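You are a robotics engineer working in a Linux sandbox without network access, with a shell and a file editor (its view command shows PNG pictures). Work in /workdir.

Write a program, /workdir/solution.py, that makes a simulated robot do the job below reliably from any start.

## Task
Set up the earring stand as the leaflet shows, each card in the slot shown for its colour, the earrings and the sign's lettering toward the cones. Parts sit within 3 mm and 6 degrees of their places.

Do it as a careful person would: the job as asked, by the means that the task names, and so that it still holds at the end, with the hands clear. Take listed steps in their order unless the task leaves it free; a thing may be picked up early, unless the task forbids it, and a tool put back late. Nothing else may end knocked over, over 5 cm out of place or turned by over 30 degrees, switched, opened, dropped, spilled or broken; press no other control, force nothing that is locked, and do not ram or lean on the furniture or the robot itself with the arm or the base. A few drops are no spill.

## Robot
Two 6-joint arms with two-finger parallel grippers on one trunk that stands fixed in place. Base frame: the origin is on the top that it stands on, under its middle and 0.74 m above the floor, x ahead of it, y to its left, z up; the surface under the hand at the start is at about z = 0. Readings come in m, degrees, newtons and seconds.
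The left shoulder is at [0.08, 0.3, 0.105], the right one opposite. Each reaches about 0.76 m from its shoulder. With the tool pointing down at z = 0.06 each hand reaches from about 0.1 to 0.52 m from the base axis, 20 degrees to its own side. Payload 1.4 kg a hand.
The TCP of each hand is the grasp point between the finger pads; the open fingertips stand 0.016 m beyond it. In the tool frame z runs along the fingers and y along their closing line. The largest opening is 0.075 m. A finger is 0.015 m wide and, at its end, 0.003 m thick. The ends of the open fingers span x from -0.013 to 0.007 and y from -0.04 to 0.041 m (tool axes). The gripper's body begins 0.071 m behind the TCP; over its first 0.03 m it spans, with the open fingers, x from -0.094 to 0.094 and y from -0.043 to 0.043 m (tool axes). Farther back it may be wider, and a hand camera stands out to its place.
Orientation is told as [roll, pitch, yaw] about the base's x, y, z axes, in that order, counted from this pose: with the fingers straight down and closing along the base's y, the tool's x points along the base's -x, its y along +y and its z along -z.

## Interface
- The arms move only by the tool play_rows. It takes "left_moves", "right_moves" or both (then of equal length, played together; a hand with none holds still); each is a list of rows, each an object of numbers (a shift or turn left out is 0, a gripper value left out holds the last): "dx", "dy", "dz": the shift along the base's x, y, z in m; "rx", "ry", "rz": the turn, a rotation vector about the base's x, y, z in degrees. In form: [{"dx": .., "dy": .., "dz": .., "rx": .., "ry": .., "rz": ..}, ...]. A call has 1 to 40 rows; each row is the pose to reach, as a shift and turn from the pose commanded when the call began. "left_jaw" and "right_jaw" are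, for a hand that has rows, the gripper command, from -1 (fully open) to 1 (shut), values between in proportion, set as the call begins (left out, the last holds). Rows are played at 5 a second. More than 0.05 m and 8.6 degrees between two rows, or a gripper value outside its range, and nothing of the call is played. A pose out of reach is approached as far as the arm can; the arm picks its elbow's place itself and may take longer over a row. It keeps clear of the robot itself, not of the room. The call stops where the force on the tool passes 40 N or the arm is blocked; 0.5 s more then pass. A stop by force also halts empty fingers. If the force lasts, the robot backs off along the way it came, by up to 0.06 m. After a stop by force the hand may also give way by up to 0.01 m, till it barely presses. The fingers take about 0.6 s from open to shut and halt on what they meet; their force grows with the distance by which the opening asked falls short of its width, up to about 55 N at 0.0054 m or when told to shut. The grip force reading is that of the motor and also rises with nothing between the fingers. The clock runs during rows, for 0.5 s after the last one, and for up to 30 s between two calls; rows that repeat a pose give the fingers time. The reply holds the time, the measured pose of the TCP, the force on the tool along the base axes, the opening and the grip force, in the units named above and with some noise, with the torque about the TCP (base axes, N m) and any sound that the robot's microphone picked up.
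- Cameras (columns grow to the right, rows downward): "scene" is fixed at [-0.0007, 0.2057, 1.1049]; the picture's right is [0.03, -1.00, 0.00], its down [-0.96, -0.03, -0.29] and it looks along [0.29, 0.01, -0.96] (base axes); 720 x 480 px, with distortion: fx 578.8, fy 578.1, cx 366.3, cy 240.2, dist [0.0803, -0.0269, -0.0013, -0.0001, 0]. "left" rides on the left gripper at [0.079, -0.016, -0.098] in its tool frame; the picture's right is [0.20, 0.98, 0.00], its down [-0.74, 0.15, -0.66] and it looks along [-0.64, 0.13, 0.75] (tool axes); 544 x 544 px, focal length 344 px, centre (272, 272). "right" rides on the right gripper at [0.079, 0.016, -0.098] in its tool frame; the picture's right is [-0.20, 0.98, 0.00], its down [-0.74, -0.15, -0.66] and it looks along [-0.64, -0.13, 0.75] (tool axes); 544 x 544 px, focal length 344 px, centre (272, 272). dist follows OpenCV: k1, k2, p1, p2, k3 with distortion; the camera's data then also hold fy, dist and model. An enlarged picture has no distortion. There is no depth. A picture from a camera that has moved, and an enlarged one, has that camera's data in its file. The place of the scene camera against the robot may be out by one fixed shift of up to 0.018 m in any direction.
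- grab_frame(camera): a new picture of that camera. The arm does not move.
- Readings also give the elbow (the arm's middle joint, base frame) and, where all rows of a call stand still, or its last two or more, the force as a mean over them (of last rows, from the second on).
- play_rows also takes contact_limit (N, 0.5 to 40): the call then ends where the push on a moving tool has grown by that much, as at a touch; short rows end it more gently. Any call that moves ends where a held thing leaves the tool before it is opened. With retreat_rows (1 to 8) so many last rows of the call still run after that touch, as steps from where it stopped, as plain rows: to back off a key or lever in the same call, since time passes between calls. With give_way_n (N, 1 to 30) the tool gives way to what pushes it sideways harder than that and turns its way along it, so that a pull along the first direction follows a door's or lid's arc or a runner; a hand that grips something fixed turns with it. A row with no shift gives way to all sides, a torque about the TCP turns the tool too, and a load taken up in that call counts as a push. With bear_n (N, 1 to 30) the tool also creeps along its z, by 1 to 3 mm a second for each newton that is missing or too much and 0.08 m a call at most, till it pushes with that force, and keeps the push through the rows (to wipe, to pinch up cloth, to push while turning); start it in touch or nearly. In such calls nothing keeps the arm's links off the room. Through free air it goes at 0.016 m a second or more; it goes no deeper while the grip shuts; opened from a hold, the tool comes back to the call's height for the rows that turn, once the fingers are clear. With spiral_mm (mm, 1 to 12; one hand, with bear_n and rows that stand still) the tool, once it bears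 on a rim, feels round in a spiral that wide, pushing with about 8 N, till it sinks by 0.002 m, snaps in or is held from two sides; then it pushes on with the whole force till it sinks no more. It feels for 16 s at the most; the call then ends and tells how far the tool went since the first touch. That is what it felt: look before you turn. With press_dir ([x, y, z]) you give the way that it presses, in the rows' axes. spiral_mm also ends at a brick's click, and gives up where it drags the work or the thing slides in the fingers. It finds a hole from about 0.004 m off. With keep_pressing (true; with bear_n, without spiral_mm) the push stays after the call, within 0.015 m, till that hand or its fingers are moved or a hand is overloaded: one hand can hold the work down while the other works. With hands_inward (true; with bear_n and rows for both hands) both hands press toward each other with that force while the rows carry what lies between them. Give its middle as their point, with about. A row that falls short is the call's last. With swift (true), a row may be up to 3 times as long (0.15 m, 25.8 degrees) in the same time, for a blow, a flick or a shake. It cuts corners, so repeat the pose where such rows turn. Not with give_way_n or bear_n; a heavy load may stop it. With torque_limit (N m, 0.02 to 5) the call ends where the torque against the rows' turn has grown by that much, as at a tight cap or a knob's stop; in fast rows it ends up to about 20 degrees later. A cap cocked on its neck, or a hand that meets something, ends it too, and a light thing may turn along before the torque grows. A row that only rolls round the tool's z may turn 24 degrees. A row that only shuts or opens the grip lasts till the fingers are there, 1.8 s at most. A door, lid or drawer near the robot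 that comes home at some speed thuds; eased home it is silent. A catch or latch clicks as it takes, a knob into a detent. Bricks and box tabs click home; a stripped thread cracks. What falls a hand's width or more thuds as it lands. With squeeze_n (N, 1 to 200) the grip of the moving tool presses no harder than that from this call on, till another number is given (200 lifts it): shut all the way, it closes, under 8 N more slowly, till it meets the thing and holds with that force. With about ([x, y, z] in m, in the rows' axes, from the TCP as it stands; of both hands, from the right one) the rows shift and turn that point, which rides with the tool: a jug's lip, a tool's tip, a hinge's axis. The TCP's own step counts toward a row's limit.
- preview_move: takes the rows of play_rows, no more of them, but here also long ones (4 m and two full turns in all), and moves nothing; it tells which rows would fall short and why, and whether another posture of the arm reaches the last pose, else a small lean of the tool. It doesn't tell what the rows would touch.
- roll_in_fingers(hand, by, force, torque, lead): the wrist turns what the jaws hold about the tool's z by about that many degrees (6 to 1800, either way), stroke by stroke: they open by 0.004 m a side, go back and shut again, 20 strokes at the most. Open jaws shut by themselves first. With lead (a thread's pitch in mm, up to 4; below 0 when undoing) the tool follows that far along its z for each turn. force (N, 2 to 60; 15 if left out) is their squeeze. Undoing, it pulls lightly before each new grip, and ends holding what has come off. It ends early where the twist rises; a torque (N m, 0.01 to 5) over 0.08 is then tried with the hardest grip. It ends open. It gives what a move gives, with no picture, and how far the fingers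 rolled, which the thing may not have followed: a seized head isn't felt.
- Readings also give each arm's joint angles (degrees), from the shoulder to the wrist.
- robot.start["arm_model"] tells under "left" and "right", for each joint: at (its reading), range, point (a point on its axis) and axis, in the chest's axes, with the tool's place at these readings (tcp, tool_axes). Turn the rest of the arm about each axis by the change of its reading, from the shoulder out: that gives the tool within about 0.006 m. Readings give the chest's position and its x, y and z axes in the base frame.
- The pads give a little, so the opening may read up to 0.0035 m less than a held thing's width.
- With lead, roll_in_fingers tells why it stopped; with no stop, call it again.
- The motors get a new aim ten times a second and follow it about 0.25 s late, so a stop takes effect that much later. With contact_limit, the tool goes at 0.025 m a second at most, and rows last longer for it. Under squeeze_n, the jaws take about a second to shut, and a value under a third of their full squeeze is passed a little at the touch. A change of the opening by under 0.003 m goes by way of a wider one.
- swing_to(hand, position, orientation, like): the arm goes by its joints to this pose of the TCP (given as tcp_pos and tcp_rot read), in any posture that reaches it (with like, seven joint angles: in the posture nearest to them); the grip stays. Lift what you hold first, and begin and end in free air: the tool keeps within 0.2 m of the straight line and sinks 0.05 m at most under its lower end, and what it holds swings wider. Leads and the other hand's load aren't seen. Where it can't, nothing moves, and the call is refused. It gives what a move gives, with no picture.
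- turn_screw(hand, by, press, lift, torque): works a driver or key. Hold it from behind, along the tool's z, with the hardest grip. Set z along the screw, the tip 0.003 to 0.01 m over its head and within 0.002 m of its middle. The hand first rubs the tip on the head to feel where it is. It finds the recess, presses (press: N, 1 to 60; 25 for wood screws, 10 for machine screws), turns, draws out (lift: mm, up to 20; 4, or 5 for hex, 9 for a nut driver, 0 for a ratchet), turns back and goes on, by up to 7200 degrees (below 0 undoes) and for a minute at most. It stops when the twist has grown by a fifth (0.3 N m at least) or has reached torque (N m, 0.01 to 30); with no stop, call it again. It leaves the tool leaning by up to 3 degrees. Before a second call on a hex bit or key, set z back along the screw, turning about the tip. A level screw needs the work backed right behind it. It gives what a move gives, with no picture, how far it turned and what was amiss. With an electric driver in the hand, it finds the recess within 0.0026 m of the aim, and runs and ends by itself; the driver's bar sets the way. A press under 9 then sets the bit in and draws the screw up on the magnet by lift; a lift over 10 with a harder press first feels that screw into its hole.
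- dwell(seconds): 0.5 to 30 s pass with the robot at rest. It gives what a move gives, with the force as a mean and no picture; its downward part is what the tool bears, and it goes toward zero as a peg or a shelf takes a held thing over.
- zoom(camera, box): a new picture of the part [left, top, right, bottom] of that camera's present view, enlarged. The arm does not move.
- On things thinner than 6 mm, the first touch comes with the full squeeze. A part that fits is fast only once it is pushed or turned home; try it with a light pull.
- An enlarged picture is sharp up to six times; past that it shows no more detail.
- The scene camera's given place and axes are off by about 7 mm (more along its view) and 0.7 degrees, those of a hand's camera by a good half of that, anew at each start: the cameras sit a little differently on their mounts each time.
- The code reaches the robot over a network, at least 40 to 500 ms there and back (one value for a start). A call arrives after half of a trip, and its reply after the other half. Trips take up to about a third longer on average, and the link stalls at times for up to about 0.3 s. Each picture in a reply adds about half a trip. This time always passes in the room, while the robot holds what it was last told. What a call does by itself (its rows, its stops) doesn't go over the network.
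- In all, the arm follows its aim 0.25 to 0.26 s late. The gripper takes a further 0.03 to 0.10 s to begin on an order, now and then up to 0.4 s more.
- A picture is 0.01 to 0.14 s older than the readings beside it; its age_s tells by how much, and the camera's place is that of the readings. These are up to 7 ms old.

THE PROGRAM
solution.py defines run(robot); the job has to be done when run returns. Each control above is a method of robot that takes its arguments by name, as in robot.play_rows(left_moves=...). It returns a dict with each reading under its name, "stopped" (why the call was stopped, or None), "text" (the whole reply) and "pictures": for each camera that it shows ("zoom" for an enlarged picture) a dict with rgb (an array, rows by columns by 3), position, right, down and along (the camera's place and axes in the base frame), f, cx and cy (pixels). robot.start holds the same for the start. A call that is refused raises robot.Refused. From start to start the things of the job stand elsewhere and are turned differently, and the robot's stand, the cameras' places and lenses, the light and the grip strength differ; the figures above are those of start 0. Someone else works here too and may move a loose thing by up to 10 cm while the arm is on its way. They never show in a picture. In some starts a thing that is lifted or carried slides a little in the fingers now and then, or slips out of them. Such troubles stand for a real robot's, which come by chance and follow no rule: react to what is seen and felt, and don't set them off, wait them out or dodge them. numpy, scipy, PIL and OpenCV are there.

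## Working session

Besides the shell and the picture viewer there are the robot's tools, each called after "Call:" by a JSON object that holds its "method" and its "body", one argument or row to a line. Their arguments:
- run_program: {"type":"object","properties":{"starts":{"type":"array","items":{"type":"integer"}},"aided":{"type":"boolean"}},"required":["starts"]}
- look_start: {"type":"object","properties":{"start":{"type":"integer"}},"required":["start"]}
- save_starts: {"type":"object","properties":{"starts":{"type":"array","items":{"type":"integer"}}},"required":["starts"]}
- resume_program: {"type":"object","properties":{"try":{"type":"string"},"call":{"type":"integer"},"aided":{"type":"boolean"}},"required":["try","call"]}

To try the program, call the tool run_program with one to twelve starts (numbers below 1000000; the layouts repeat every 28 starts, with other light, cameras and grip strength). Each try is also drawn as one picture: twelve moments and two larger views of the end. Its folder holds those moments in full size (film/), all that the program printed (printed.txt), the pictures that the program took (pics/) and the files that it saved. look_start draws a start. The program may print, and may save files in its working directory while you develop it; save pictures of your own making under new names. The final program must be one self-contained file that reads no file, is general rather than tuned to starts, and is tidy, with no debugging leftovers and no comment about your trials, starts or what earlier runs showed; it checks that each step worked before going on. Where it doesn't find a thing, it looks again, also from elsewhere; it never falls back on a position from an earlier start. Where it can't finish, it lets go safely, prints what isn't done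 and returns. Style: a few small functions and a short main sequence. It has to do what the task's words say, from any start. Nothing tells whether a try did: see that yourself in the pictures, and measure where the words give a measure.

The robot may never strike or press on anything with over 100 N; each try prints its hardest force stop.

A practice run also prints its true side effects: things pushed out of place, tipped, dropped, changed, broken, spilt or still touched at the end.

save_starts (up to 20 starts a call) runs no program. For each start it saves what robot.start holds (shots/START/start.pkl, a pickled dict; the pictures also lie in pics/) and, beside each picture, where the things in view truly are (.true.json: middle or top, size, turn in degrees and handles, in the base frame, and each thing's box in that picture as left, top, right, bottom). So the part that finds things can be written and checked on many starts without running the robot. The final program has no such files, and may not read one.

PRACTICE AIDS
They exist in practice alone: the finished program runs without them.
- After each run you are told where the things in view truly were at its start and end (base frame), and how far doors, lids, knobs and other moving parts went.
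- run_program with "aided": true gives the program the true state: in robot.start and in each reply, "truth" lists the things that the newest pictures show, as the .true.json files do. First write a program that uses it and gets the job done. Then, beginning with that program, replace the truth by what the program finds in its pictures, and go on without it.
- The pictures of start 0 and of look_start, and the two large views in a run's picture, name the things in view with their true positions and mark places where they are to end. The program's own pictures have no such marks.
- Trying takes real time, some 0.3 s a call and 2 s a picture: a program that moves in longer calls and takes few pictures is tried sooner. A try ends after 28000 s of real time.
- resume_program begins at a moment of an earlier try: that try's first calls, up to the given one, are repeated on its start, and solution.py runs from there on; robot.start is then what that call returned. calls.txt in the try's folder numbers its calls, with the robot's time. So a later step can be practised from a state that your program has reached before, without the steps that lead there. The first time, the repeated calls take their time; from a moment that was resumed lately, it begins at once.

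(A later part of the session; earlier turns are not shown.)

```bash
cd /workdir/src; cat p5_plan.py; cat p3_world.py
```

```text
# ---------------------------------------------------------------- planning

Grip = namedtuple("Grip", "pose width cost")
Way = namedtuple("Way", "cost path gap floor")
Step = namedtuple("Step", "arm grip meeting")
Seat = namedtuple("Seat", "pose supports", defaults=[()])
LINKS = len(LINK_SPHERES)
JOINT_REACH = np.array([0.35, 0.35, 0.3, 0.22, 0.17, 0.1]) * RAD
BERTH, OPEN, FAR = 0.014, 0.022, 0.04
BACKING = shift(z=[0, -0.015, -0.035, -0.06])
REACHES = np.cumsum(np.linspace(0.003, 0.009, 16))


def gauge(bench, arm, load=None, skip=()):
    """A function that tells for postures how far the arm, with a load of points in the tool's axes, keeps from all else."""
    things = [(thing.shape, inv(thing.pose()).astype(np.float32)) for thing in bench.placed() + [bench.fence]
              if thing.parent is not arm and thing not in (bench.table, *skip)]
    others, widths = [each[:3 if bench.other(arm) in skip else None] for each in bench.other(arm).spheres()]

    def clearance(q, opening=None):
        middles, radii = arm.spheres(q, opening, load)
        middles, radii = middles.astype(np.float32), radii.astype(np.float32)
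        gaps = (norm(middles[:, LINKS:, None] - middles[:, None, :6], axis=-1) - radii[LINKS:, None] - radii[:6]).min((1, 2))
        points, sizes = middles[:, 2:].reshape(-1, 3), np.tile(radii[2:], len(q))
        rows, owners = np.ascontiguousarray(points.T), np.arange(len(points)) // (len(radii) - 2)
        barred = [norm((q - posture) * JOINT_REACH, axis=1) / 2 - 0.005 for posture in arm.barred]
        gaps = np.minimum.reduce([2 * (gaps - 0.016), wrist_reach(q) - 0.035, *barred]).clip(None, FAR)
        for shape, back in things:
            local = back[:3, :3] @ rows + back[:3, 3:]
            outside = np.maximum(np.float32(shape.low[:, None]) - local, local - np.float32(shape.high[:, None])).max(0)
            near = np.flatnonzero((outside - sizes).reshape(len(q), len(radii) - 2) < gaps[:, None])
            if len(near):
                np.minimum.at(gaps, owners[near], shape.distance(local[:, near].T) - sizes[near])
        near = np.flatnonzero(cdist(points, others[widths > 0.02]).min(1) < 0.18)
        np.minimum.at(gaps, owners[near], (cdist(points[near], others) - widths).min(1) - sizes[near])
        return gaps

    return clearance


def lazy_route(costs, verify, patience):
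    """The cheapest chain from node 0 to node 1, where verify gives a link's true cost once it is needed."""
    verified = set()
    for _ in range(patience):
        before = dijkstra(costs, indices=0, return_predecessors=True)[1]
        if before[1] < 0:
            return None
        chain = [1]
        while chain[0]:
            chain.insert(0, before[chain[0]])
        links = [link for link in zip(chain, chain[1:]) if link not in verified]
        if not links:
            return chain
        for link in links:
            costs[link] = verify(*link)
            verified.add(link)
    return None


def straight(a, b):
    """Postures on the way between two, a few millimetres apart."""
    return np.linspace(a, b, int(norm((b - a) * JOINT_REACH) / 0.007) + 2)


def random_postures(count):
    return rng.uniform([-110, -75, 30, -70, -75, -112], [110, 60, 165, 85, 75, 112], (count, 6))


def exits(clearance, arm, q, count=40):
    """Short ways from a posture out into the open, the best first; they are made of straight moves of the tool."""
    def rank(cost, gap):
        return cost - 30 * np.minimum(gap, OPEN) - (gap > OPEN)

    gap = clearance(q[None])[0]
    ways = [Way(0, q[None], gap, min(gap - 0.001, 0.7 * gap, BERTH))]
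    for stage in range(5):
        if stage and sum(way.gap > OPEN for way in ways) > 2:
            break
        for way in sorted(ways, key=lambda way: rank(way.cost * rng.random(), way.gap) - 0.01 * stage * len(way.path) * rng.random())[:3]:
            T, moves = arm.frames(way.path[-1])[-1], rng.normal(size=(count, 6)) * rng.random((count, 1)) * [1, 1, 1, 3, 3, 3]
            share = rng.random(count)
            moves[:5], share[:5] = 0, np.linspace(0, 1, 5)
            moves[:, :3] += np.outer(share, [0, 0, 1]) - np.outer(1 - share, T[:3, 2])
            moves /= norm(moves * [1, 1, 1, 0.1, 0.1, 0.1], axis=1, keepdims=True)
            steps = (moves[:, None] * REACHES[:, None]).reshape(-1, 6)
            lines = arm.solve(shift(*T[:3, 3]) @ twist(steps) @ shift(*-T[:3, 3]) @ T)
            gaps, k = np.full(len(lines), -1.0), joint_room(lines) > min(1, joint_room(q))
            gaps[k] = clearance(lines[k])
            for line, row in zip(lines.reshape(count, -1, 6), gaps.reshape(count, -1)):
                gained = np.maximum.accumulate(row.clip(None, OPEN))
                free = np.logical_and.accumulate(row >= np.maximum(way.floor, np.minimum(gained / 2, gained - 0.0005)))
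                lengths = norm(np.diff(np.vstack([way.path[-1:], line[free]]), axis=0) * JOINT_REACH, axis=1)
                costs = way.cost + np.cumsum(lengths * hardship(row[free]))
                if free.any() and lengths.max() < 0.05:
                    ways += [Way(costs[end], np.vstack([way.path, line[:end + 1]]), row[end], max(way.floor, min(row[end] / 2, row[end] - 0.0005, OPEN / 2)))
                             for end in {np.argmin(rank(costs * weight, row[free])) for weight in (1, -0.1 * (row[free].max() < OPEN) + 0.001)}]
    return sorted(ways, key=lambda way: rank(way.cost, way.gap))[:25]


def hardship(gaps):
    return 0.06 / (np.maximum(gaps, 0) + 0.003)


def load_points(arm):
    return arm.load and apply(inv(arm.pose()) @ arm.load.pose(), arm.load.kind.filling)


def find_path(bench, arm, goal):
    """Postures from the present one to the goal that keep clear of everything, and their clearances."""
    clearance = gauge(bench, arm, load_points(arm))
    direct = straight(arm.q, goal)
    gaps = clearance(direct)
    if gaps[-1] < -0.001:
        raise NoWay("the goal is blocked")
    if gaps.min() > 0.025 or len(direct) < 14 and gaps.min() > gaps[[0, -1]].min() - 0.0007:
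        return direct, gaps
    ways = [exits(clearance, arm, q) for q in (arm.q, goal)]
    doors = ways[0] + ways[1]

    def verify(i, j):
        if i == 0 or j == 1:
            return costs[i, j]
        way = straight(nodes[i], nodes[j])
        needed = np.minimum(0.8 * room[[i, j]] + 0.2 * cdist(way * JOINT_REACH, scaled[[i, j]]), BERTH).min(1)
        for k in (slice(len(way) % 5, None, 5), slice(None))[len(way) < 12:]:
            gaps = clearance(way[k])
            if (gaps < needed[k]).any():
                away = norm(scaled - way[k][np.argmin(gaps - needed[k])] * JOINT_REACH, axis=1)
                costs[:] += 0.4 * np.exp((lengths - away - away[:, None]) / 0.012)
                return np.inf
        return lengths[i, j] * hardship(gaps).mean() + 0.01

    for count in (50, 200):
        blend = arm.q + rng.random((2 * count, 1)) * (goal - arm.q)
        blend += rng.random((2 * count, 1)) * (random_postures(2 * count) * [0, 1, 1, 1, 1, 1] + blend * [1, 0, 0, 0, 0, 0] - blend)
        raised = arm.solve(shift(z=np.linspace(0.03, 0.2, 8))[:, None] @ arm.frames(np.array([way[0][1][-1] for way in ways]))[-1])
        nodes = np.vstack([raised.reshape(-1, 6), blend, random_postures(count)])
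        nodes = nodes[joint_room(nodes) > 1]
        nodes = np.vstack([arm.q, goal, *[door[1][-1] for door in doors], nodes[clearance(nodes) > OPEN]])
        scaled, room = nodes * JOINT_REACH, clearance(nodes)
        lengths = cdist(scaled, scaled)
        costs = lengths * (1.5 + lengths) + lengths.clip(0, 0.1) * (hardship(room) + hardship(room)[:, None]) + 0.01
        costs[:2], costs[:, :2] = np.inf, np.inf
        costs[0, 2:2 + len(ways[0])] = [door[0] + 0.001 for door in ways[0]]
        costs[2 + len(ways[0]):2 + len(doors), 1] = [door[0] + 0.001 for door in ways[1]]
        chain = lazy_route(costs, verify, 6 * count)
        if chain:
            path = np.vstack([doors[chain[1] - 2][1]] + [straight(nodes[i], nodes[j])[1:] for i, j in zip(chain[1:], chain[2:-1])]
                             + [doors[chain[-2] - 2][1][-2::-1]])
            return path, clearance(path)
    raise NoWay("no free way was found")


def grips(shape, *groups):
    """All ways to hold a shape, from groups of (closing axis, width, cost, points to close on, how far the TCP stays back)."""
    turns = (rot("y", np.arange(0, 360, 15))[:, None] @ rot("z", [0, 180]) @ DOWN).reshape(-1, 4, 4)
    hand, found = hand_spheres(1), []
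    for axes, width, cost, points, back in groups:
        spheres = apply(BACKING, hand[:, :3] + hand[:, 4:] * [0, (width + 3) * MM, 0])
        for point in np.array(points) * MM:
            poses = shift(*point) @ axes @ turns @ shift(z=-back * MM)
            for stage in spheres:
                gaps = shape.distance(apply(poses, stage).reshape(-1, 3)).reshape(-1, len(hand)) - hand[:, 3]
                poses = poses[gaps.min(1) > MM]
            found += [(pose, width * MM, cost + 8 * norm(point - shape.middle)) for pose in poses]
    return Grip(*map(np.array, zip(*found)))


def shallow(part, grip):
    """Which grips hold by the very fingertips; these are set on the ground to take a flat thing up."""
    return part.shape.distance(grip.pose[..., :3, 3].reshape(-1, 3)) > 0.012


def pose_costs(bench, arm, part, grip, poses, rise):
    """How awkward it is to hold the part at these poses by these grips and to raise it from there."""
    tools = poses @ grip.pose
    q = arm.solve(np.array([tools, shift(z=rise) @ tools, tools @ shift(z=-0.04)]))
    room = np.minimum(joint_room(q), np.nan_to_num(q[..., 2]) - 22)
    costs = np.where(room[:2].min(0) > 2, np.clip(12 - room[:2].min(0), 0, None) / 4 + (room[2] < 2), np.inf)
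    clearance = gauge(bench, arm, skip=(part, bench.other(arm)))
    for which, weight in ((0, 1), (1, 0.5), (2, 0.5)):
        k = np.flatnonzero(np.isfinite(costs) & (room[which] > 0))
        if len(k):
            gaps = clearance(q[which, k], grip.width[k] + 0.008)
            if not which:
                shut = clearance(q[0, k], grip.width[k])
                gaps = np.minimum(gaps, shut - 0.0015 * (shut < gaps - 0.0005))
            costs[k] += weight * np.clip(0.014 - gaps, 0, None) / 0.006
            costs[k[gaps < 0.0015]] += 3 if which == 2 else np.inf
    return costs


def sight_costs(arm, part, grip):
    """How badly the hand's own camera sees the part's mating points with these grips."""
    points = apply(inv(grip.pose @ arm.camera.pivot), part.kind.mates)
    slopes = points[..., :2] / np.maximum(points[..., 2:], 1e-3)
    return 1.5 * ((abs(slopes) > 0.72).any(-1) | (slopes[..., 1] > 0.25)).mean(-1)


def seat_costs(bench, arm, part, grip, seats):
    """For each grip the cost of its best way into one of the seats, and the seat and the part's pose in it."""
    best, choice = np.full(len(grip.pose), np.inf), [None] * len(grip.pose)
    for seat in seats:
        for turn, extra in part.kind.turns:
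            k = np.flatnonzero(best > extra)
            costs = extra + pose_costs(bench, arm, part, pick(grip, k), bench.plinth.pose() @ seat.pose @ turn, part.kind.rise)
            for i, cost in zip(k, costs):
                if cost < best[i]:
                    best[i], choice[i] = cost, (seat, turn)
    slant = 1 + grip.pose[:, 2, 2]
    return best + 2 * slant + 20 * shallow(part, grip) + sight_costs(arm, part, grip), choice


def failure_costs(arm, part, grip):
    """A cost for grips like those that have gone wrong before."""
    return sum(8 * np.exp(-norm(change(pose, grip.pose) / [0.03, 0.03, 0.03, 0.7, 0.7, 0.7], axis=1))
               for hand, pose in part.failures if hand is arm)


def pick(grip, which):
    return Grip(*[column[which] for column in grip])


def hands_gap(giver, held, taker, wanted, every=1):
    """The gap between a hand that holds a part and one that comes for it, for each pair of grips."""
    a = apply(held.pose, giver.hand_points(held.width + 0.008))[..., ::every, :]
    b = apply(wanted.pose, taker.hand_points(wanted.width + 0.008))[..., ::every, :]
    radii = giver.hand[::every, 3, None] + taker.hand[::every, 3]
    return np.array([(cdist(b.reshape(-1, 3), one).reshape(len(b), -1, len(one)) - radii.T).min((1, 2)) for one in a])


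def meeting(bench, part, giver, held, wanted):
    """A posture in which the giver can pass the part to the other hand's grip, and its cost."""
    taker = bench.other(giver)
    leaving, coming = [Grip(grip.pose @ BACKING, np.full(len(BACKING), grip.width + 0.008), 0) for grip in (held, wanted)]
    gaps = hands_gap(giver, leaving, taker, coming)
    if min(gaps[0].min(), gaps[:, 0].min()) < 0.005:
        return None, np.inf
    own, tools = giver.offers
    tools = tools @ inv(held.pose) @ wanted.pose
    k = np.flatnonzero(joint_room(joint_angles(taker.side, tools)) > 5)
    own, tools = own[k], tools[k]
    other, back = taker.solve(tools), taker.solve(tools @ shift(z=-0.045))
    room = np.minimum.reduce([joint_room(own), joint_room(other), joint_room(back), np.nan_to_num(other[:, 2]) - 25])
    for i in [i for i in np.argsort(-room)[:12] if room[i] > 5]:
        load = apply(inv(held.pose), part.kind.filling)
        skip = part, giver, taker
        (a, ra), (b, rb) = giver.spheres(own[i], held.width), taker.spheres(other[i], wanted.width)
        between = cdist(a, b) - ra[:, None] - rb
        gap = min(between[:LINKS].min(), between[:, :LINKS].min(), (cdist(apply(giver.frames(own[i])[-1], load), b) - rb)[:, :LINKS].min(),
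                  gauge(bench, giver, load, skip)(own[[i]], held.width)[0],
                  gauge(bench, taker, None, skip)(np.array([other[i], back[i]]), wanted.width + 0.02).min())
        if gap > 0.02:
            return own[i], max(15 - room[i], 0) / 10 + max(0.02 - between.min(), 0) / 0.02
    return None, np.inf


def spare_seats(bench, part, count=8):
    """Free, level places on the table or a board where the part could stand for a while."""
    def distances(points):
        return np.min([thing.shape.distance(apply(inv(thing.pose()), points.reshape(-1, 3)))
                       for thing in bench.placed() if thing is not part], axis=0).reshape(len(points), -1)

    low, high = part.shape.low, part.shape.high
    poses = shift(*rng.uniform((0.12, -0.4), (0.45, 0.55), (600, 2)).T, rng.choice([0, 0.009], 600)) @ rot("z", rng.uniform(0, 360, 600))
    poses = poses[distances(apply(poses, box(*np.c_[low, high][:2], [-0.002]))).max(1) < 0]
    around = box(*[np.arange(a - 0.02, b + 0.025, 0.008) for a, b in zip(low[:2], high)], [0.004])
    return [Seat(inv(bench.plinth.pose()) @ pose) for pose in poses[distances(apply(poses, around)).min(1) > 0][:count]]


def promising_grips(bench, arm, part, seats):
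    """A choice of grips for one hand, the costs to begin and to end with each, and how it ends."""
    def best(count, *costs):
        return np.unique([np.argsort(cost + 3 * rng.random(len(cost)))[:count] for cost in costs])

    grip = part.kind.grips
    if part.parent is arm:
        grip = Grip(*map(np.concatenate, zip(grip, pick(Grip(inv(part.pose()) @ arm.pose(), np.array(arm.width), np.array(0)), None))))
    start = np.full(len(grip.pose), np.inf)
    if part.parent is arm:
        start[-1] = 0
    elif part.parent not in bench.arms:
        start = pose_costs(bench, arm, part, grip, part.pose(), part.kind.rise) + grip.cost + failure_costs(arm, part, grip)
    k = best(3000 // len(part.kind.turns), start, grip.cost)
    grip, start = pick(grip, k), start[k]
    end, choices = seat_costs(bench, arm, part, grip, seats)
    grip, end = grip._replace(cost=grip.cost + failure_costs(arm, part, grip)), end + failure_costs(arm, part, grip)
    k = np.union1d(best(50, start, end + grip.cost, grip.cost), np.argmin(start + end))
    return pick(grip, k), start[k], end[k], [choices[i] for i in k]


def plan_route(bench, part, seats):
    """The grips by which the part gets into a seat, or first to a spare one; that seat with the part's turn; the cost."""
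    def verify(i, j):
        if min(i, j) < 2 or max(i, j) >= len(steps):
            return costs[i, j]
        meetings[i, j], extra = meeting(bench, part, steps[i][0], steps[i][1], steps[j][1])
        return costs[i, j] + extra - 1

    nodes, starts, ends, choices = zip(*[promising_grips(bench, arm, part, seats) for arm in bench.arms])
    steps = [None, None] + [(arm, pick(grip, i)) for arm, grip in zip(bench.arms, nodes) for i in range(len(grip.pose))]
    costs, hands = np.full((len(steps) + 8,) * 2, np.inf), np.split(np.arange(2, len(steps)), [len(starts[0])])
    costs[0, np.concatenate(hands)], costs[np.concatenate(hands), 1] = np.concatenate(starts) + 0.01, np.concatenate(ends) + 0.01
    endings, meetings = {(i, 1): choice for i, choice in enumerate(sum(choices, []), 2)}, {}
    if (costs[0] + costs[:, 1]).min() > 8:
        passing = np.where(hands_gap(bench.arms[0], nodes[0], bench.arms[1], nodes[1], 4) > 0.008, 7.0, np.inf)
        costs[np.ix_(*hands)], costs[np.ix_(*hands[::-1])] = passing + nodes[1].cost, passing.T + nodes[0].cost
        for j, spare in enumerate(spare_seats(bench, part) if part.kind.stands else [], len(steps)):
            for arm, grip, k in zip(bench.arms, nodes, hands):
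                costs[k, j], ways = seat_costs(bench, arm, part, grip, [spare])
                costs[j, k] = 7 + grip.cost + pose_costs(bench, arm, part, grip, bench.plinth.pose() @ spare.pose, part.kind.rise)
                endings.update({(i, j): way for i, way in zip(k, ways)})
    chain = lazy_route(costs, verify, 600)
    if not chain:
        return None, None, np.inf
    links = list(zip(chain, chain[1:]))
    last = [link in endings for link in links].index(True)
    return [Step(*steps[j], meetings.get((i, j))) for i, j in links[:last]], endings[links[last]], sum(costs[link] for link in links)

# ---------------------------------------------------------------- what is known

class Belief:
    """The small errors of all poses, with their covariance."""

    def __init__(self):
        self.x, self.cov = np.zeros(0), np.zeros((0, 0))

    def add(self, spread):
        self.x = np.r_[self.x, np.zeros(len(spread))]
        self.cov = block_diag(self.cov, np.diag(np.square(spread)))
        return slice(len(self.x) - len(spread), len(self.x))

    def fade(self, block, keep, spread):
        """Keeps a share of what is known about a block, and adds new doubt to it."""
        self.x[block] *= keep
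        self.cov[block] *= keep
        self.cov[:, block] *= keep
        self.cov[block, block] += np.diag(np.square(spread))

    def saved(self):
        return self.x.copy(), self.cov.copy()

    def root(self):
        values, vectors = np.linalg.eigh(self.cov)
        return (vectors * np.sqrt(abs(values)))[:, values > 1e-12]


class Thing:
    """Something whose pose is known, more or less, against a parent: another thing, an arm or the room."""

    def __init__(self, belief, name, shape=None):
        self.belief, self.name, self.shape = belief, name, shape
        self.block = belief.add(np.zeros(6))
        self.parent = self.pivot = self.rest = None
        self.eyes = []

    def put(self, parent, pivot, spread, rest=EYE):
        """Its pose becomes parent, pivot, an error of that spread, rest."""
        self.parent, self.pivot, self.rest, self.eyes = parent, pivot, rest, []
        self.belief.fade(self.block, 0, spread * UNITS)
        return self

    def doubt(self, spread):
        self.belief.fade(self.block, 1, spread * UNITS)

    def found(self):
        return self.pivot is not None and (not isinstance(self.parent, Thing) or self.parent.found())

    def middle(self):
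        return apply(self.pose(), self.shape.middle[None])[0]

    def frame(self):
        return (self.parent.pose() if self.parent else EYE) @ self.pivot

    def pose(self):
        return self.frame() @ twist(self.belief.x[self.block]) @ self.rest

    def motion(self):
        """How the thing moves in the room with each of the belief's errors."""
        M = self.parent.motion() if self.parent else np.zeros((6, len(self.belief.x)))
        M[:, self.block] += adjoint(self.frame() @ shift(*self.belief.x[self.block][:3]))
        return M


DOWN = np.diag([-1.0, 1, -1, 1])
UPPER_ARM, FOREARM, WRIST, TOOL = 0.264, 0.2523, 0.074, shift(0.044, 0, 0.1662)
JOINT_AXES = (2, 1, 1, 1, 0, 2)
JOINT_LOW, JOINT_HIGH = np.array([-148, -88, 2, -88, -88, -118]), np.array([148, 118, 175, 88, 88, 118])
MASSES = ((1, (0, 0, 0.13), 1.3), (2, (0.13, 0, 0), 0.9), (3, (0, 0, -0.04), 0.7), (5, (0, 0, -0.07), 0.9))
USUAL_SAG, PLAY, FULL_OPENING = np.array([0, 0.1, 0.1, 0.5, 0.6, 0.3]), 0.1, 0.075
BLADE = ((15.3, -5, 6.2, 2.5), (-13, -27.1, 7.1, 7), (-51, -54.4, 8.3, 21.5))


def finger_shape(sign):
    cuts = [box((back, front), (0, sign * thick), [z]) for z, back, front, thick in BLADE]
    return Shape((BLACK, [np.vstack(cuts[:2]), np.vstack(cuts[1:])]),
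                 (None, [box((-97, 10), (-sign * 4, sign * 27), (-46, -88)), box((-97, 10), (0, -sign * 42), (-55, -88))]))


def hand_spheres(side):
    """Rows of x, y, z, radius and the share of the opening by which each moves, in the tool's axes."""
    blade = ((14.5, -7, 3), (10, -11, 3.6), (5, -16, 4.2), (-1, -21, 5), (-8, -27, 6), (-16, -34, 8.5),
             (-25, -45, 12.5), (-36, -60, 17), (-48, -90, 23), (-60, -96, 25))
    fingers = [(x, sign * t / 2, z, t / 2, sign * 500) for sign in (1, -1) for z, back, t in blade
               for x in np.linspace(back + t / 2, 7 - t / 2, int((7 - back - t) / max(t, 9)) + 2)]
    body = [(x, y, -78, 15, 0) for x in np.linspace(-83, -4, 4) for y in np.linspace(-32, 32, 4)]
    camera = [(88, -16 * side, -107, 22, 0)] + [(x, -side * (x + 44) / 8, x / 9 - 121, 9, 0) for x in range(-5, 75, 13)]
    motor = [(-80, 0, -98, 19, 0)] + [(-44, 0, z, 34, 0) for z in (-105, -135, -166)]
    return np.array(fingers + body + camera + motor) * MM


LINK_SPHERES = ((0, (-20, 0, -60), 52), (0, (0, 0, 0), 55), (1, (0, 0, 70), 40), (1, (0, 0, 125), 40),
                (1, (0, 0, 185), 42), (2, (0, 0, 0), 58), (2, (55, 0, 25), 52), (2, (110, 0, 14), 40),
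                (2, (160, 0, 9), 40), (2, (210, 0, 4), 40), (3, (0, 0, 0), 48), (3, (45, 0, -45), 38), (3, (60, 0, -74), 38))


def joint_frames(side, q):
    """The frames after each of the six joints of an ideal arm, and that of its tool."""
    steps = (shift(0.06, 0.3 * side, 0.105) @ rot("z", q[..., 0]), shift(0.02) @ rot("y", q[..., 1]),
             shift(z=UPPER_ARM) @ rot("y", q[..., 2] - 103.76), shift(FOREARM) @ rot("y", q[..., 3] - 76.24),
             shift(z=-WRIST) @ rot("x", q[..., 4]), rot("z", q[..., 5]), DOWN @ TOOL)
    frames = [steps[0]]
    for step in steps[1:]:
        frames.append(frames[-1] @ step)
    return frames


def joint_angles(side, T):
    """The joint angles of an ideal arm for tool poses T; NaN where it can't reach."""
    wrist = (T @ inv(TOOL))[..., :3, 3] - [0.06, 0.3 * side, 0.105]
    heading = np.arctan2(wrist[..., 1], wrist[..., 0]) / RAD
    M = rot("z", -heading) @ T @ DOWN
    pitch = np.arctan2(M[..., 0, 2], M[..., 2, 2])
    out = np.hypot(wrist[..., 0], wrist[..., 1]) - 0.02 + WRIST * np.sin(pitch)
    up = wrist[..., 2] + WRIST * np.cos(pitch)
    cos = (out ** 2 + up ** 2 - UPPER_ARM ** 2 - FOREARM ** 2) / (2 * UPPER_ARM * FOREARM)
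    bend = np.arccos(np.where(abs(cos) <= 1, cos, np.nan))
    shoulder = (np.arctan2(out, up) - np.arctan2(FOREARM * np.sin(bend), UPPER_ARM + FOREARM * np.cos(bend))) / RAD
    elbow = bend / RAD + 13.76
    return np.stack([heading, shoulder, elbow, pitch / RAD + 180 - shoulder - elbow,
                     -np.arcsin(np.clip(M[..., 1, 2], -1, 1)) / RAD, np.arctan2(M[..., 1, 0], M[..., 1, 1]) / RAD], -1)


def joint_room(q):
    """How many degrees each posture keeps from the joints' ends."""
    return np.nan_to_num(np.minimum(q - JOINT_LOW, JOINT_HIGH - q).min(-1), nan=-99)


def wrist_reach(q):
    """How far the wrist stands out from the first joint's axis; near that axis the arm can't follow a pose."""
    upper, fore, hand = np.moveaxis(np.cumsum(q[..., 1:4], -1) * RAD, -1, 0)
    return 0.02 + UPPER_ARM * np.sin(upper) + FOREARM * np.sin(fore - 13.76 * RAD) + WRIST * np.sin(hand)


def weight_torques(side, q):
    frames = joint_frames(side, q)
    torques = np.zeros(q.shape)
    for link, place, mass in MASSES:
        point = (frames[link] @ np.r_[place, 1])[..., :3]
        for joint, F in enumerate(frames[:link + 1]):
            lever, axis = point - F[..., :3, 3], F[..., :3, JOINT_AXES[joint]]
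            torques[..., joint] += 9.81 * mass * (lever[..., 0] * axis[..., 1] - lever[..., 1] * axis[..., 0])
    return torques


def camera_pose(picture):
    T = shift(*picture["position"])
    T[:3, :3] = Rotation.from_matrix(np.transpose([picture[k] for k in ("right", "down", "along")])).as_matrix()
    return T


class Arm:
    """An arm as its motors read it (q), and what is known of the errors of these readings."""

    def __init__(self, belief, name, start):
        self.belief, self.name, self.side = belief, name, 1 if name == "left" else -1
        self.base = Thing(belief, name).put(None, shift(0.06, 0.3 * self.side, 0), (7, 7, 4, 0.7, 0.7, 0.7),
                                            shift(-0.06, -0.3 * self.side, 0))
        self.zero = belief.add(np.array([1, 1, 1.5, 2, 2, 2]) * RAD)
        self.sag = belief.add(np.array([0, 0.1, 0.1, 0.4, 0.4, 0.4]) * RAD)
        self.play = belief.add(np.full(6, 0.1 * RAD))
        self.wander = belief.add(np.full(6, 0.1 * RAD))
        self.fingers = [Thing(belief, "finger", finger_shape(sign)).put(self, EYE, np.zeros(6)) for sign in (1, -1)]
        self.hand = hand_spheres(self.side)
        self.q, self.slack, self.load, self.width = None, np.zeros(6), None, 0
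        self.friction, self.bias, self.barred = np.array([0.2, 0.25, 0.25, 0.2, 0.2, 0.1]), np.zeros(6), []
        self.read(start)
        self.aim = self.reading
        self.camera = Thing(belief, name).put(self, inv(self.reading) @ camera_pose(start["pictures"][name]),
                                              (2.5, 3, 5, 0.3, 0.3, 0.3))

    def read(self, reply):
        roll, pitch, yaw = reply[self.name + "_tcp_rot"]
        self.reading = shift(*reply[self.name + "_tcp_pos"]) @ rot("z", yaw) @ rot("y", pitch) @ rot("x", roll) @ DOWN
        self.opening = reply[self.name + "_opening"]
        for sign, finger in zip((1, -1), self.fingers):
            finger.pivot = shift(y=sign * self.opening / 2)
        q = joint_angles(self.side, self.reading)
        moved = q - (q if self.q is None else self.q)
        keep = np.exp(-norm(moved) / 25)
        self.belief.fade(self.wander, keep, np.full(6, 0.1 * RAD * np.sqrt(1 - keep ** 2)))
        self.q, self.slack = q, np.clip(self.slack + moved / PLAY, -1, 1)
        self.torques, self.memo = weight_torques(self.side, q), (None, None)

    def errors(self, torques):
        """By how many degrees the joints truly lie off their readings."""
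        x = self.belief.x / RAD
        return x[self.zero] + (USUAL_SAG + x[self.sag]) * torques + x[self.play] * self.slack + x[self.wander]

    def frames(self, q=None):
        """The true frames of joints and tool at readings q, or now."""
        if q is not None:
            return list(self.base.pose() @ joint_frames(self.side, q + self.errors(weight_torques(self.side, q))))
        if self.memo[0] != self.belief.x.tobytes():
            self.memo = self.belief.x.tobytes(), self.frames(self.q)
        return self.memo[1]

    def pose(self):
        return self.frames()[-1]

    def solve(self, T):
        """The readings at which the tool truly is at poses T."""
        q = joint_angles(self.side, inv(self.base.pose()) @ T)
        return q - self.errors(weight_torques(self.side, q - self.errors(self.torques)))

    def motion(self):
        M = self.base.motion()
        turns = np.transpose([adjoint(F)[:, 3 + axis] for F, axis in zip(self.frames(), JOINT_AXES)])
        M[:, self.zero] = M[:, self.wander] = turns
        M[:, self.sag], M[:, self.play] = turns * self.torques, turns * self.slack
        return M

    def hand_points(self, opening):
        return self.hand[:, :3] + np.multiply.outer(opening, self.hand[:, 4:] * [0, 1, 0])

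    def spheres(self, q=None, opening=None, load=None):
        """Middles and radii of spheres that cover the links, the hand and a load of points in the tool's axes."""
        frames, load = self.frames(q), np.zeros((0, 3)) if load is None else load
        middles = [apply(frames[link], np.array([place]) * MM) for link, place, _ in LINK_SPHERES]
        middles += [apply(frames[-1], points) for points in (self.hand_points(self.opening if opening is None else opening), load)]
        return np.concatenate(middles, -2), np.r_[[radius * MM for *_, radius in LINK_SPHERES], self.hand[:, 3], np.zeros(len(load))]
```

```bash
cd /workdir; cp -r src src_c8; cd src; cat debug.py drops.py dims.py ev.sh vw.py t5.py | head -220
```

```text
# ================= DEBUG
import pickle, time, traceback
np.set_printoptions(precision=1, suppress=True, linewidth=200)
DBG = dict(n=0, goal=None, views=[], t0=time.time(), calls=0)
LOG = open('log.txt', 'w')
def log(*a): __import__('builtins').print('[%d|%.0f|%.0f]' % (DBG['calls'], time.time() - DBG['t0'], time.process_time()), *a, flush=True, file=LOG)
def _wrap(name, before=None, after=None):
    f = globals()[name]
    def g(*a, **k):
        if before: before(*a, **k)
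        r = f(*a, **k)
        if after: after(r, *a, **k)
        return r
    globals()[name] = g
def _rel(b):
    if not DBG['goal']: return ''
    part, seat, turn = DBG['goal']
    S = seat_pose(b, part, seat); X = inv(S) @ part.pose() @ inv(turn)
    return 'rel %s' % (change(EYE, X) / UNITS)
def _obs(m, b, view, *wanted):
    DBG['n'] += 1; DBG['calls'] += 1
    cv2.imwrite('ov%03d.jpg' % DBG['n'], overlay(view, [t for t in b.placed() if t is not b.table]), [1, 88])
    DBG['views'].append(dict(n=DBG['n'], png=cv2.imencode('.jpg', view.image.astype(np.uint8), [1, 96])[1], f=view.f, c=view.centre, T=view.camera.pose(), cam=view.camera.name,
        things=[(t.name, t.pose(), t.parent.name if t.parent else None) for t in view.things if t.found()], spheres=[a.spheres() for a in b.arms]))
    log('  ov%d' % DBG['n'], view.camera.name, ' '.join('%s%s%.0f' % ('*' * (t in wanted), t.name[:4], x * 100) for t, x in m.items()), _rel(b))
_wrap('observe', after=_obs)
_drive = drive
def drive(b, arm, postures, touching=False):
    try: _drive(b, arm, postures, touching)
    finally:
        r = DBG['reply']; T = joint_frames(arm.side, postures[-1])[-1]
        log('    ', arm.name[0], len(postures), traceback.extract_stack()[-2].name, 'err', change(T, arm.reading)[:3] / MM, 'F', r[arm.name + '_wrist_force'], 'op %.1f' % (arm.opening * 1e3), _rel(b), r['stopped'] or '', *[l for l in r['text'].split('\n') if not any(l.startswith(k) for k in ('time', 'left_', 'right_', 'chest', 'left joints', 'right joints'))])
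def _sj(r, b, arm, o, **k): log('     jaws', arm.name[0], '%.1f -> %.1f' % (o * 1e3, arm.opening * 1e3), DBG['reply'][arm.name + '_gripper_force'])
_wrap('set_jaws', after=_sj)
_read = Arm.read
def _rd(self, reply): DBG['reply'] = reply; DBG['calls'] += self.side > 0 and self.q is not None; _read(self, reply)
Arm.read = _rd
def _ins(b, part, seat, turn): DBG['goal'] = part, seat, turn; log('INSERT', part.name)
_wrap('insert', before=_ins)
def _tk(b, part, arm, grip): DBG['goal'] = None; log('fric', arm.friction * 10, 'bias', arm.bias * 10); log('TAKE', part.name, arm.name, 'at', grip.pose[:3, 3] * 1e3, 'z', grip.pose[:3, 2], 'x', grip.pose[:3, 0])
_wrap('take', before=_tk)

def _vt(t):
    T = t.pose(); return '%s yaw %.0f up %.2f' % (t.middle() * 1e3, np.degrees(np.arctan2(T[1, 0], T[0, 0])), T[2, 2])
_spot = spot
def spot(view, things, guesses=()):
    r = _spot(view, things, guesses); log('   spotted', *[t.name + ' ' + _vt(t) for t in r]); return r
_wrap('best_fit', after=lambda r, v, t, g: log('     fit', t.name, '%.2f' % r.score))
_wrap('assign', after=lambda r, c: log('   assign', r))
_wrap('inspect', after=lambda r, b, t, *a: log('   inspected', t.name, r, _vt(t)))
_wrap('sort_cards', after=lambda r, b: log('CARDS', [c for c in sorted(b.cards, key=lambda c: (b.cards[c].pivot[1, 3], b.cards[c].pivot[0, 3]))]))
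_wrap('plan_route', after=lambda r, b, p, s: log('ROUTE', p.name, r[0] and [x.arm.name for x in r[0]], '%.1f' % r[2]))
def _rec(b, p): DBG['goal'] = None; log('RECOVER', p.name, [(f.name, f.lineno) for f in traceback.extract_tb(__import__('sys').exc_info()[2])][-6:])
_wrap('recover', before=_rec)
_print = print
def print(*a, **k):
    _print(*a, **k)
    if 'file' not in k: log('PRINT', *a)
def _sv(r, b):
    for t in [b.plinth] + b.rails + b.cones: log('FOUND', t.name, _vt(t))
    log('SURVEYED')
    if globals().get('ONLY_SURVEY'): raise Trouble('survey only')
_wrap('survey', after=_sv)
_run = run
def run(robot):
    try: _run(robot)
    except Exception: log(traceback.format_exc()); _print(traceback.format_exc()[-600:])
    pickle.dump(DBG['views'], open('views.pkl', 'wb'))
_wrap('mark_score', after=lambda r, *a: log('     mark %.2f' % r))
_wrap('relocate', before=lambda b, t: (DBG.update(watch=t.name), log('RELOCATE', t.name)))
_wrap('review', before=lambda b: log('REVIEW'))
class _Spy:
    def __init__(s, r): s.r = r
    def __getattr__(s, k):
        f = getattr(s.r, k)
        if k not in ('grab_frame', 'zoom'): return f
        def g(**a):
            r = f(**a); T = r.get('truth') or []; T = T['things'] if isinstance(T, dict) else T
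            for t in T:
                if DBG.get('watch') and all(w in t['name'] for w in DBG['watch'].split()):
                    line = ' '.join(str(t.get(k)) for k in ('name', 'centre', 'yaw', 'tilt', 'foot_top_z'))
                    if line not in DBG.setdefault('told', set()) and t['centre'][2] < .2: DBG['told'].add(line); log('      TRUTH', line)
            return r
        return g
_run2 = run
def run(robot): _run2(_Spy(robot))
_wrap('calibrate', before=lambda b: log('CALIBRATE'))
_wrap('loosen', before=lambda b: log('PRINT LOOSEN'))

# ================= DROP TESTS
import random
DROP = dict(plan={}, rnd=None, name=None)
ODDS = dict(side=0.12, rail=0.15, card=0.4, sign=0.6, cone=0.3)
_follow = follow
def follow(b, arm, path, gaps):
    part = arm.load
    if part and part.parent is arm and len(path) > 12:
        if not DROP['rnd']: DROP['rnd'] = random.Random(int(b.plinth.pose()[0, 3] * 1e6))
        if part not in DROP['plan']:
            DROP['plan'][part] = 1
            if DROP['rnd'].random() < ODDS[part.name.split()[-1]]:
                n = DROP['rnd'].randint(3, len(path) - 1)
                _follow(b, arm, path[:n], gaps[:n])
                log('DROP', part.name, 'at', part.middle() * 1e3, n, len(path)); DROP['name'] = part.name
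                set_jaws(b, arm, min(0.075, arm.opening + 0.02)); set_jaws(b, arm, 0)
                lose_load(arm); raise Trouble('test drop')
    return _follow(b, arm, path, gaps)
def carry_out(b, step):
    step = list(step)
    for _ in range(len(step) + 22):
        opts = open_options(b, step)
        if not opts: return
        c = choose(b, opts); bad = False
        try: mount(b, *c)
        except FAULTS as t: print('Trying again:', repr(t)); bad = isinstance(t, NotFound)
        c[0].tries = getattr(c[0], 'tries', 0) + 1
        if not c[0].seat and (bad or c[0].tries > 6):
            print('SKIPPED', c[0].name); step = [s for s in step if s[0] is not c[0]]
            for a in b.arms:
                if a.load: put_aside(b, a)
            if c[0].name in ('side', 'rail'): raise Trouble('structure')
def review(b, _r=review):
    parts = b.parts; b.parts = [p for p in parts if p.seat]; log('REVIEW'); _r(b); b.parts = parts; return True
# usage: dims.py name reach runs...   per-plane offsets of a shape from saved views
exec(open('/workdir/src/fake.py').read())
SH={'plinth':PLINTH,'side':SIDE,'rail':RAIL,'sign':SIGN,'cone':CONE,'part board':PART_BOARD,'card board':CARD_BOARD,'leaflet':LEAFLET,'table':TABLE,'fixtures':FIXTURES}
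SH.update({c+' card':s for c,s in CARDS.items()})
class FA:
    def __init__(s,sp): s.sp=sp
    def spheres(s): return s.sp
def load_view(d):
    B=Belief();cam=Thing(B,d['cam']).put(None,d['T'],np.zeros(6));arms=[FA(s) for s in d['spheres']];T=[];nf=0
    for n,P,par in d['things']:
        if n=='finger': sh=finger_shape(1-2*(nf%2));nf+=1
        elif n in SH: sh=SH[n]
        else: continue
        t=Thing(B,n,sh).put(None,P,np.zeros(6));t.par=par;T.append(t)
    if d['cam']!='scene':
        k=('left','right').index(d['cam']);m,r=arms[k].sp;arms[k]=FA((m[r>.035],r[r>.035]))
    img=d['rgb'] if 'rgb' in d else cv2.imdecode(d['png'],1)
    return View(dict(rgb=img,f=d['f'],cx=d['c'][0]+.5,cy=d['c'][1]+.5),cam,T,arms)
if __name__=='__main__':
    name,reach=sys.argv[1],float(sys.argv[2]);rows=[];keys={}
    for run in sys.argv[3:]:
      for d in pickle.load(open(run+'/views.pkl','rb')):
        v=load_view(d);sc=v.scene()
        for t in v.things:
            if not (t.name==name or name=='card' and t.name.endswith(' card')): continue
            e=outline(v,sc,[t],4)
            if len(e.points)<30: continue
            off,w=measure(v,e,contrast(v,sc,e,1.5),reach)
            if (w>.2).mean()<.5: continue
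            L=apply(inv(sc[t]),e.points);E=t.shape.edges;a,b=E[:,0],E[:,1]
            k=(cdist(L,a)+cdist(L,b)-norm(a-b,axis=1)).argmin(1)
            P=e.points;ac=np.c_[e.normals,-(e.normals*P[:,:2]).sum(1)/P[:,2]]*v.f/P[:,2:];acl=ac@sc[t][:3,:3]
            n1,n2=E[k,2],E[k,3];c=(n1*n2).sum(1,keepdims=True)
            g=[((n1-c*n2)/(1-c*c)*acl).sum(1)*MM,((n2-c*n1)/(1-c*c)*acl).sum(1)*MM]
            ids=[[keys.setdefault((*(nn.round(2)+0.),round(nn@l*1e3,1)),len(keys)) for nn,l in zip(n,L)] for n in (n1,n2)]
            rows.append((np.c_[acl*MM*.7,np.cross(L-t.shape.middle,acl)*RAD*.3],np.array(ids),np.array(g),off,w/(1+len(w)/150),P[:,2]/v.f/MM))
    K=len(keys);x=np.zeros(K+1);X=[np.zeros(6) for r in rows]
    for width in (reach,reach,reach/2,reach/2,1,1,.7,.7):
        H=np.eye(K+1)/9;G=np.zeros(K+1);sv=[]
        for r,p in zip(rows,X):
            J,ids,g,off,w,px=r;A=np.zeros((len(w),K+1));A[np.arange(len(w)),ids[0]]+=g[0];A[np.arange(len(w)),ids[1]]+=g[1]
            W=w/(1+((off-J@p-A@x)/width)**2)**2/.3
            C=inv(J.T*W@J+np.eye(6));AJ=A.T*W@J
            H+=A.T*W@A-AJ@C@AJ.T;G+=A.T*W@off-AJ@C@(J.T*W@off);sv.append((C,AJ,J.T*W@off))
        x=np.linalg.solve(H,G);X=[C@(q-AJ.T@x) for C,AJ,q in sv]
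    sd=np.sqrt(np.diag(inv(H)));print(name,len(rows),'views')
    for k,i in sorted(keys.items(),key=lambda kv:(np.abs(kv[0][:3]).argmax(),kv[0][3]*np.sum(kv[0][:3]))):
        if sd[i]<1:
            n=np.array(k[:3]);ax=abs(n).argmax()
            if abs(n[ax])>.999: print('%s%s %.1f>%.1f(%.1f)'%('+-'[int(n[ax]<0)],'xyz'[ax],k[3]*n[ax],(k[3]+x[i])*n[ax],sd[i]),end=' | ')
            else: print(n,k[3],'%+.1f(%.1f)'%(x[i],sd[i]),end=' | ')
    print()
#!/bin/bash
# ev.sh run [from_call to_call]: compact events
python - "$@" <<'P'
import sys,re
lo,hi=(int(sys.argv[2]),int(sys.argv[3])) if len(sys.argv)>3 else (0,1e9)
out=[]
for l in open(f'/workdir/runs/{sys.argv[1]}/log.txt'):
    m=re.match(r'\[(\d+)\|\d+\|\d+\] +(.*)',l)
    if not m or not lo<=int(m[1])<=hi: continue
    c,t=m[1],m[2]
    if t.startswith('ov'): out.append(t.split()[0][2:]+t.split()[1][0]+''.join(':'+x for x in re.findall(r'\*([a-z ]+\d+)',t)))
    elif t.startswith('fit'): out.append('f'+t.split()[-1][1:])
    elif t.startswith('mark'): out.append('m'+t.split()[-1])
    elif t.startswith('jaws') and ' 0.0 ->' in t: out.append('shut'+t.split()[4])
    elif t.startswith('spotted') and len(t)>9: out.append(re.sub(' +',' ',t))
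    elif re.match('DROP|PRINT|TRUTH|TAKE|REVIEW',t): out.append('\n'+c+' '+re.sub(' +',' ',t.replace('PRINT Trying again:','!').replace('display ','').replace('stopped in row','row'))[:105]+' |')
    elif re.match('ROUTE|INSERT|inspected',t): out.append(re.sub(r"[',]| +(?= )",'',t.replace('inspected','insp')))
print(*out)
P
# usage: vw.py run cols scale n1 n2 ...  (raw views; prefix o for overlay)
import sys,pickle,cv2,numpy as np
sys.path.insert(0,'/workdir/dev');from mont import mont
run=sys.argv[1];V=None;ims=[]
for a in sys.argv[4:]:
    if ':' in a: run,a=a.split(':');V=None
    if a[0]=='o': im=cv2.imread(f'/workdir/runs/{run}/ov{int(a[1:]):03d}.jpg');im=cv2.resize(im,None,fx=1/1.5*float(sys.argv[3]),fy=1/1.5*float(sys.argv[3]),interpolation=cv2.INTER_AREA)
    else:
        V=V or {d['n']:d for d in pickle.load(open(f'/workdir/runs/{run}/views.pkl','rb'))}
        im=cv2.imdecode(V[int(a)]['png'],1)[...,::-1];im=(255*(im/255.)**.75).astype(np.uint8);im=cv2.resize(im,None,fx=float(sys.argv[3]),fy=float(sys.argv[3]),interpolation=cv2.INTER_AREA)
    ims.append(np.ascontiguousarray(im))
mont(ims,int(sys.argv[2]),'/workdir/v/a.png',1,sys.argv[4:])
# dry run: routes for fallen parts
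exec(open('/workdir/src/t4.py').read().split('for s in map')[0])
for s in map(int,sys.argv[1:]):
    t0=time.time();R=Fake(s);OUT=[];b=Bench(R);survey(b);steps=leaflet_steps(b)
    for (p,se),k in zip([steps[0][0],steps[0][1],steps[1][0],steps[2][1]],(0,1,0,0)): p.put(b.plinth,se[k].pose,p.kind.play);p.seat=se[k]
    for part,seats,n in [(*steps[3][1],0),(*steps[4][2],1),(*steps[5][0],0),(*steps[2][1],1),(*steps[2][1],2),(*steps[0][0],0)]:
        old=part.seat;part.seat=None;part.pivot=None
        if part.name=='side': b.rails[0].pivot=b.rails[1].pivot=None;b.rails[0].seat=b.rails[1].seat=None;seats=seats[:1]
        while 1:
            T=shift(*rng.uniform((.15,-.3),(.45,.5)),rng.choice([0,.009]))@rot('z',rng.uniform(0,360))@part.kind.falls[n].pose;P=apply(T,part.kind.filling)
            d=min(t.shape.distance(apply(inv(t.pose()),P+[0,0,.003])).min() for t in b.placed())
            if 0<d<.004: break
        lay(part,T,FLAT.spread);t0=time.time();r=plan_route(b,part,seats);log(part.name,n,part.middle(),OUT[-1],r[0] and [(x.grip.width*1e3,bool(shallow(part,x.grip))) for x in r[0]])
```

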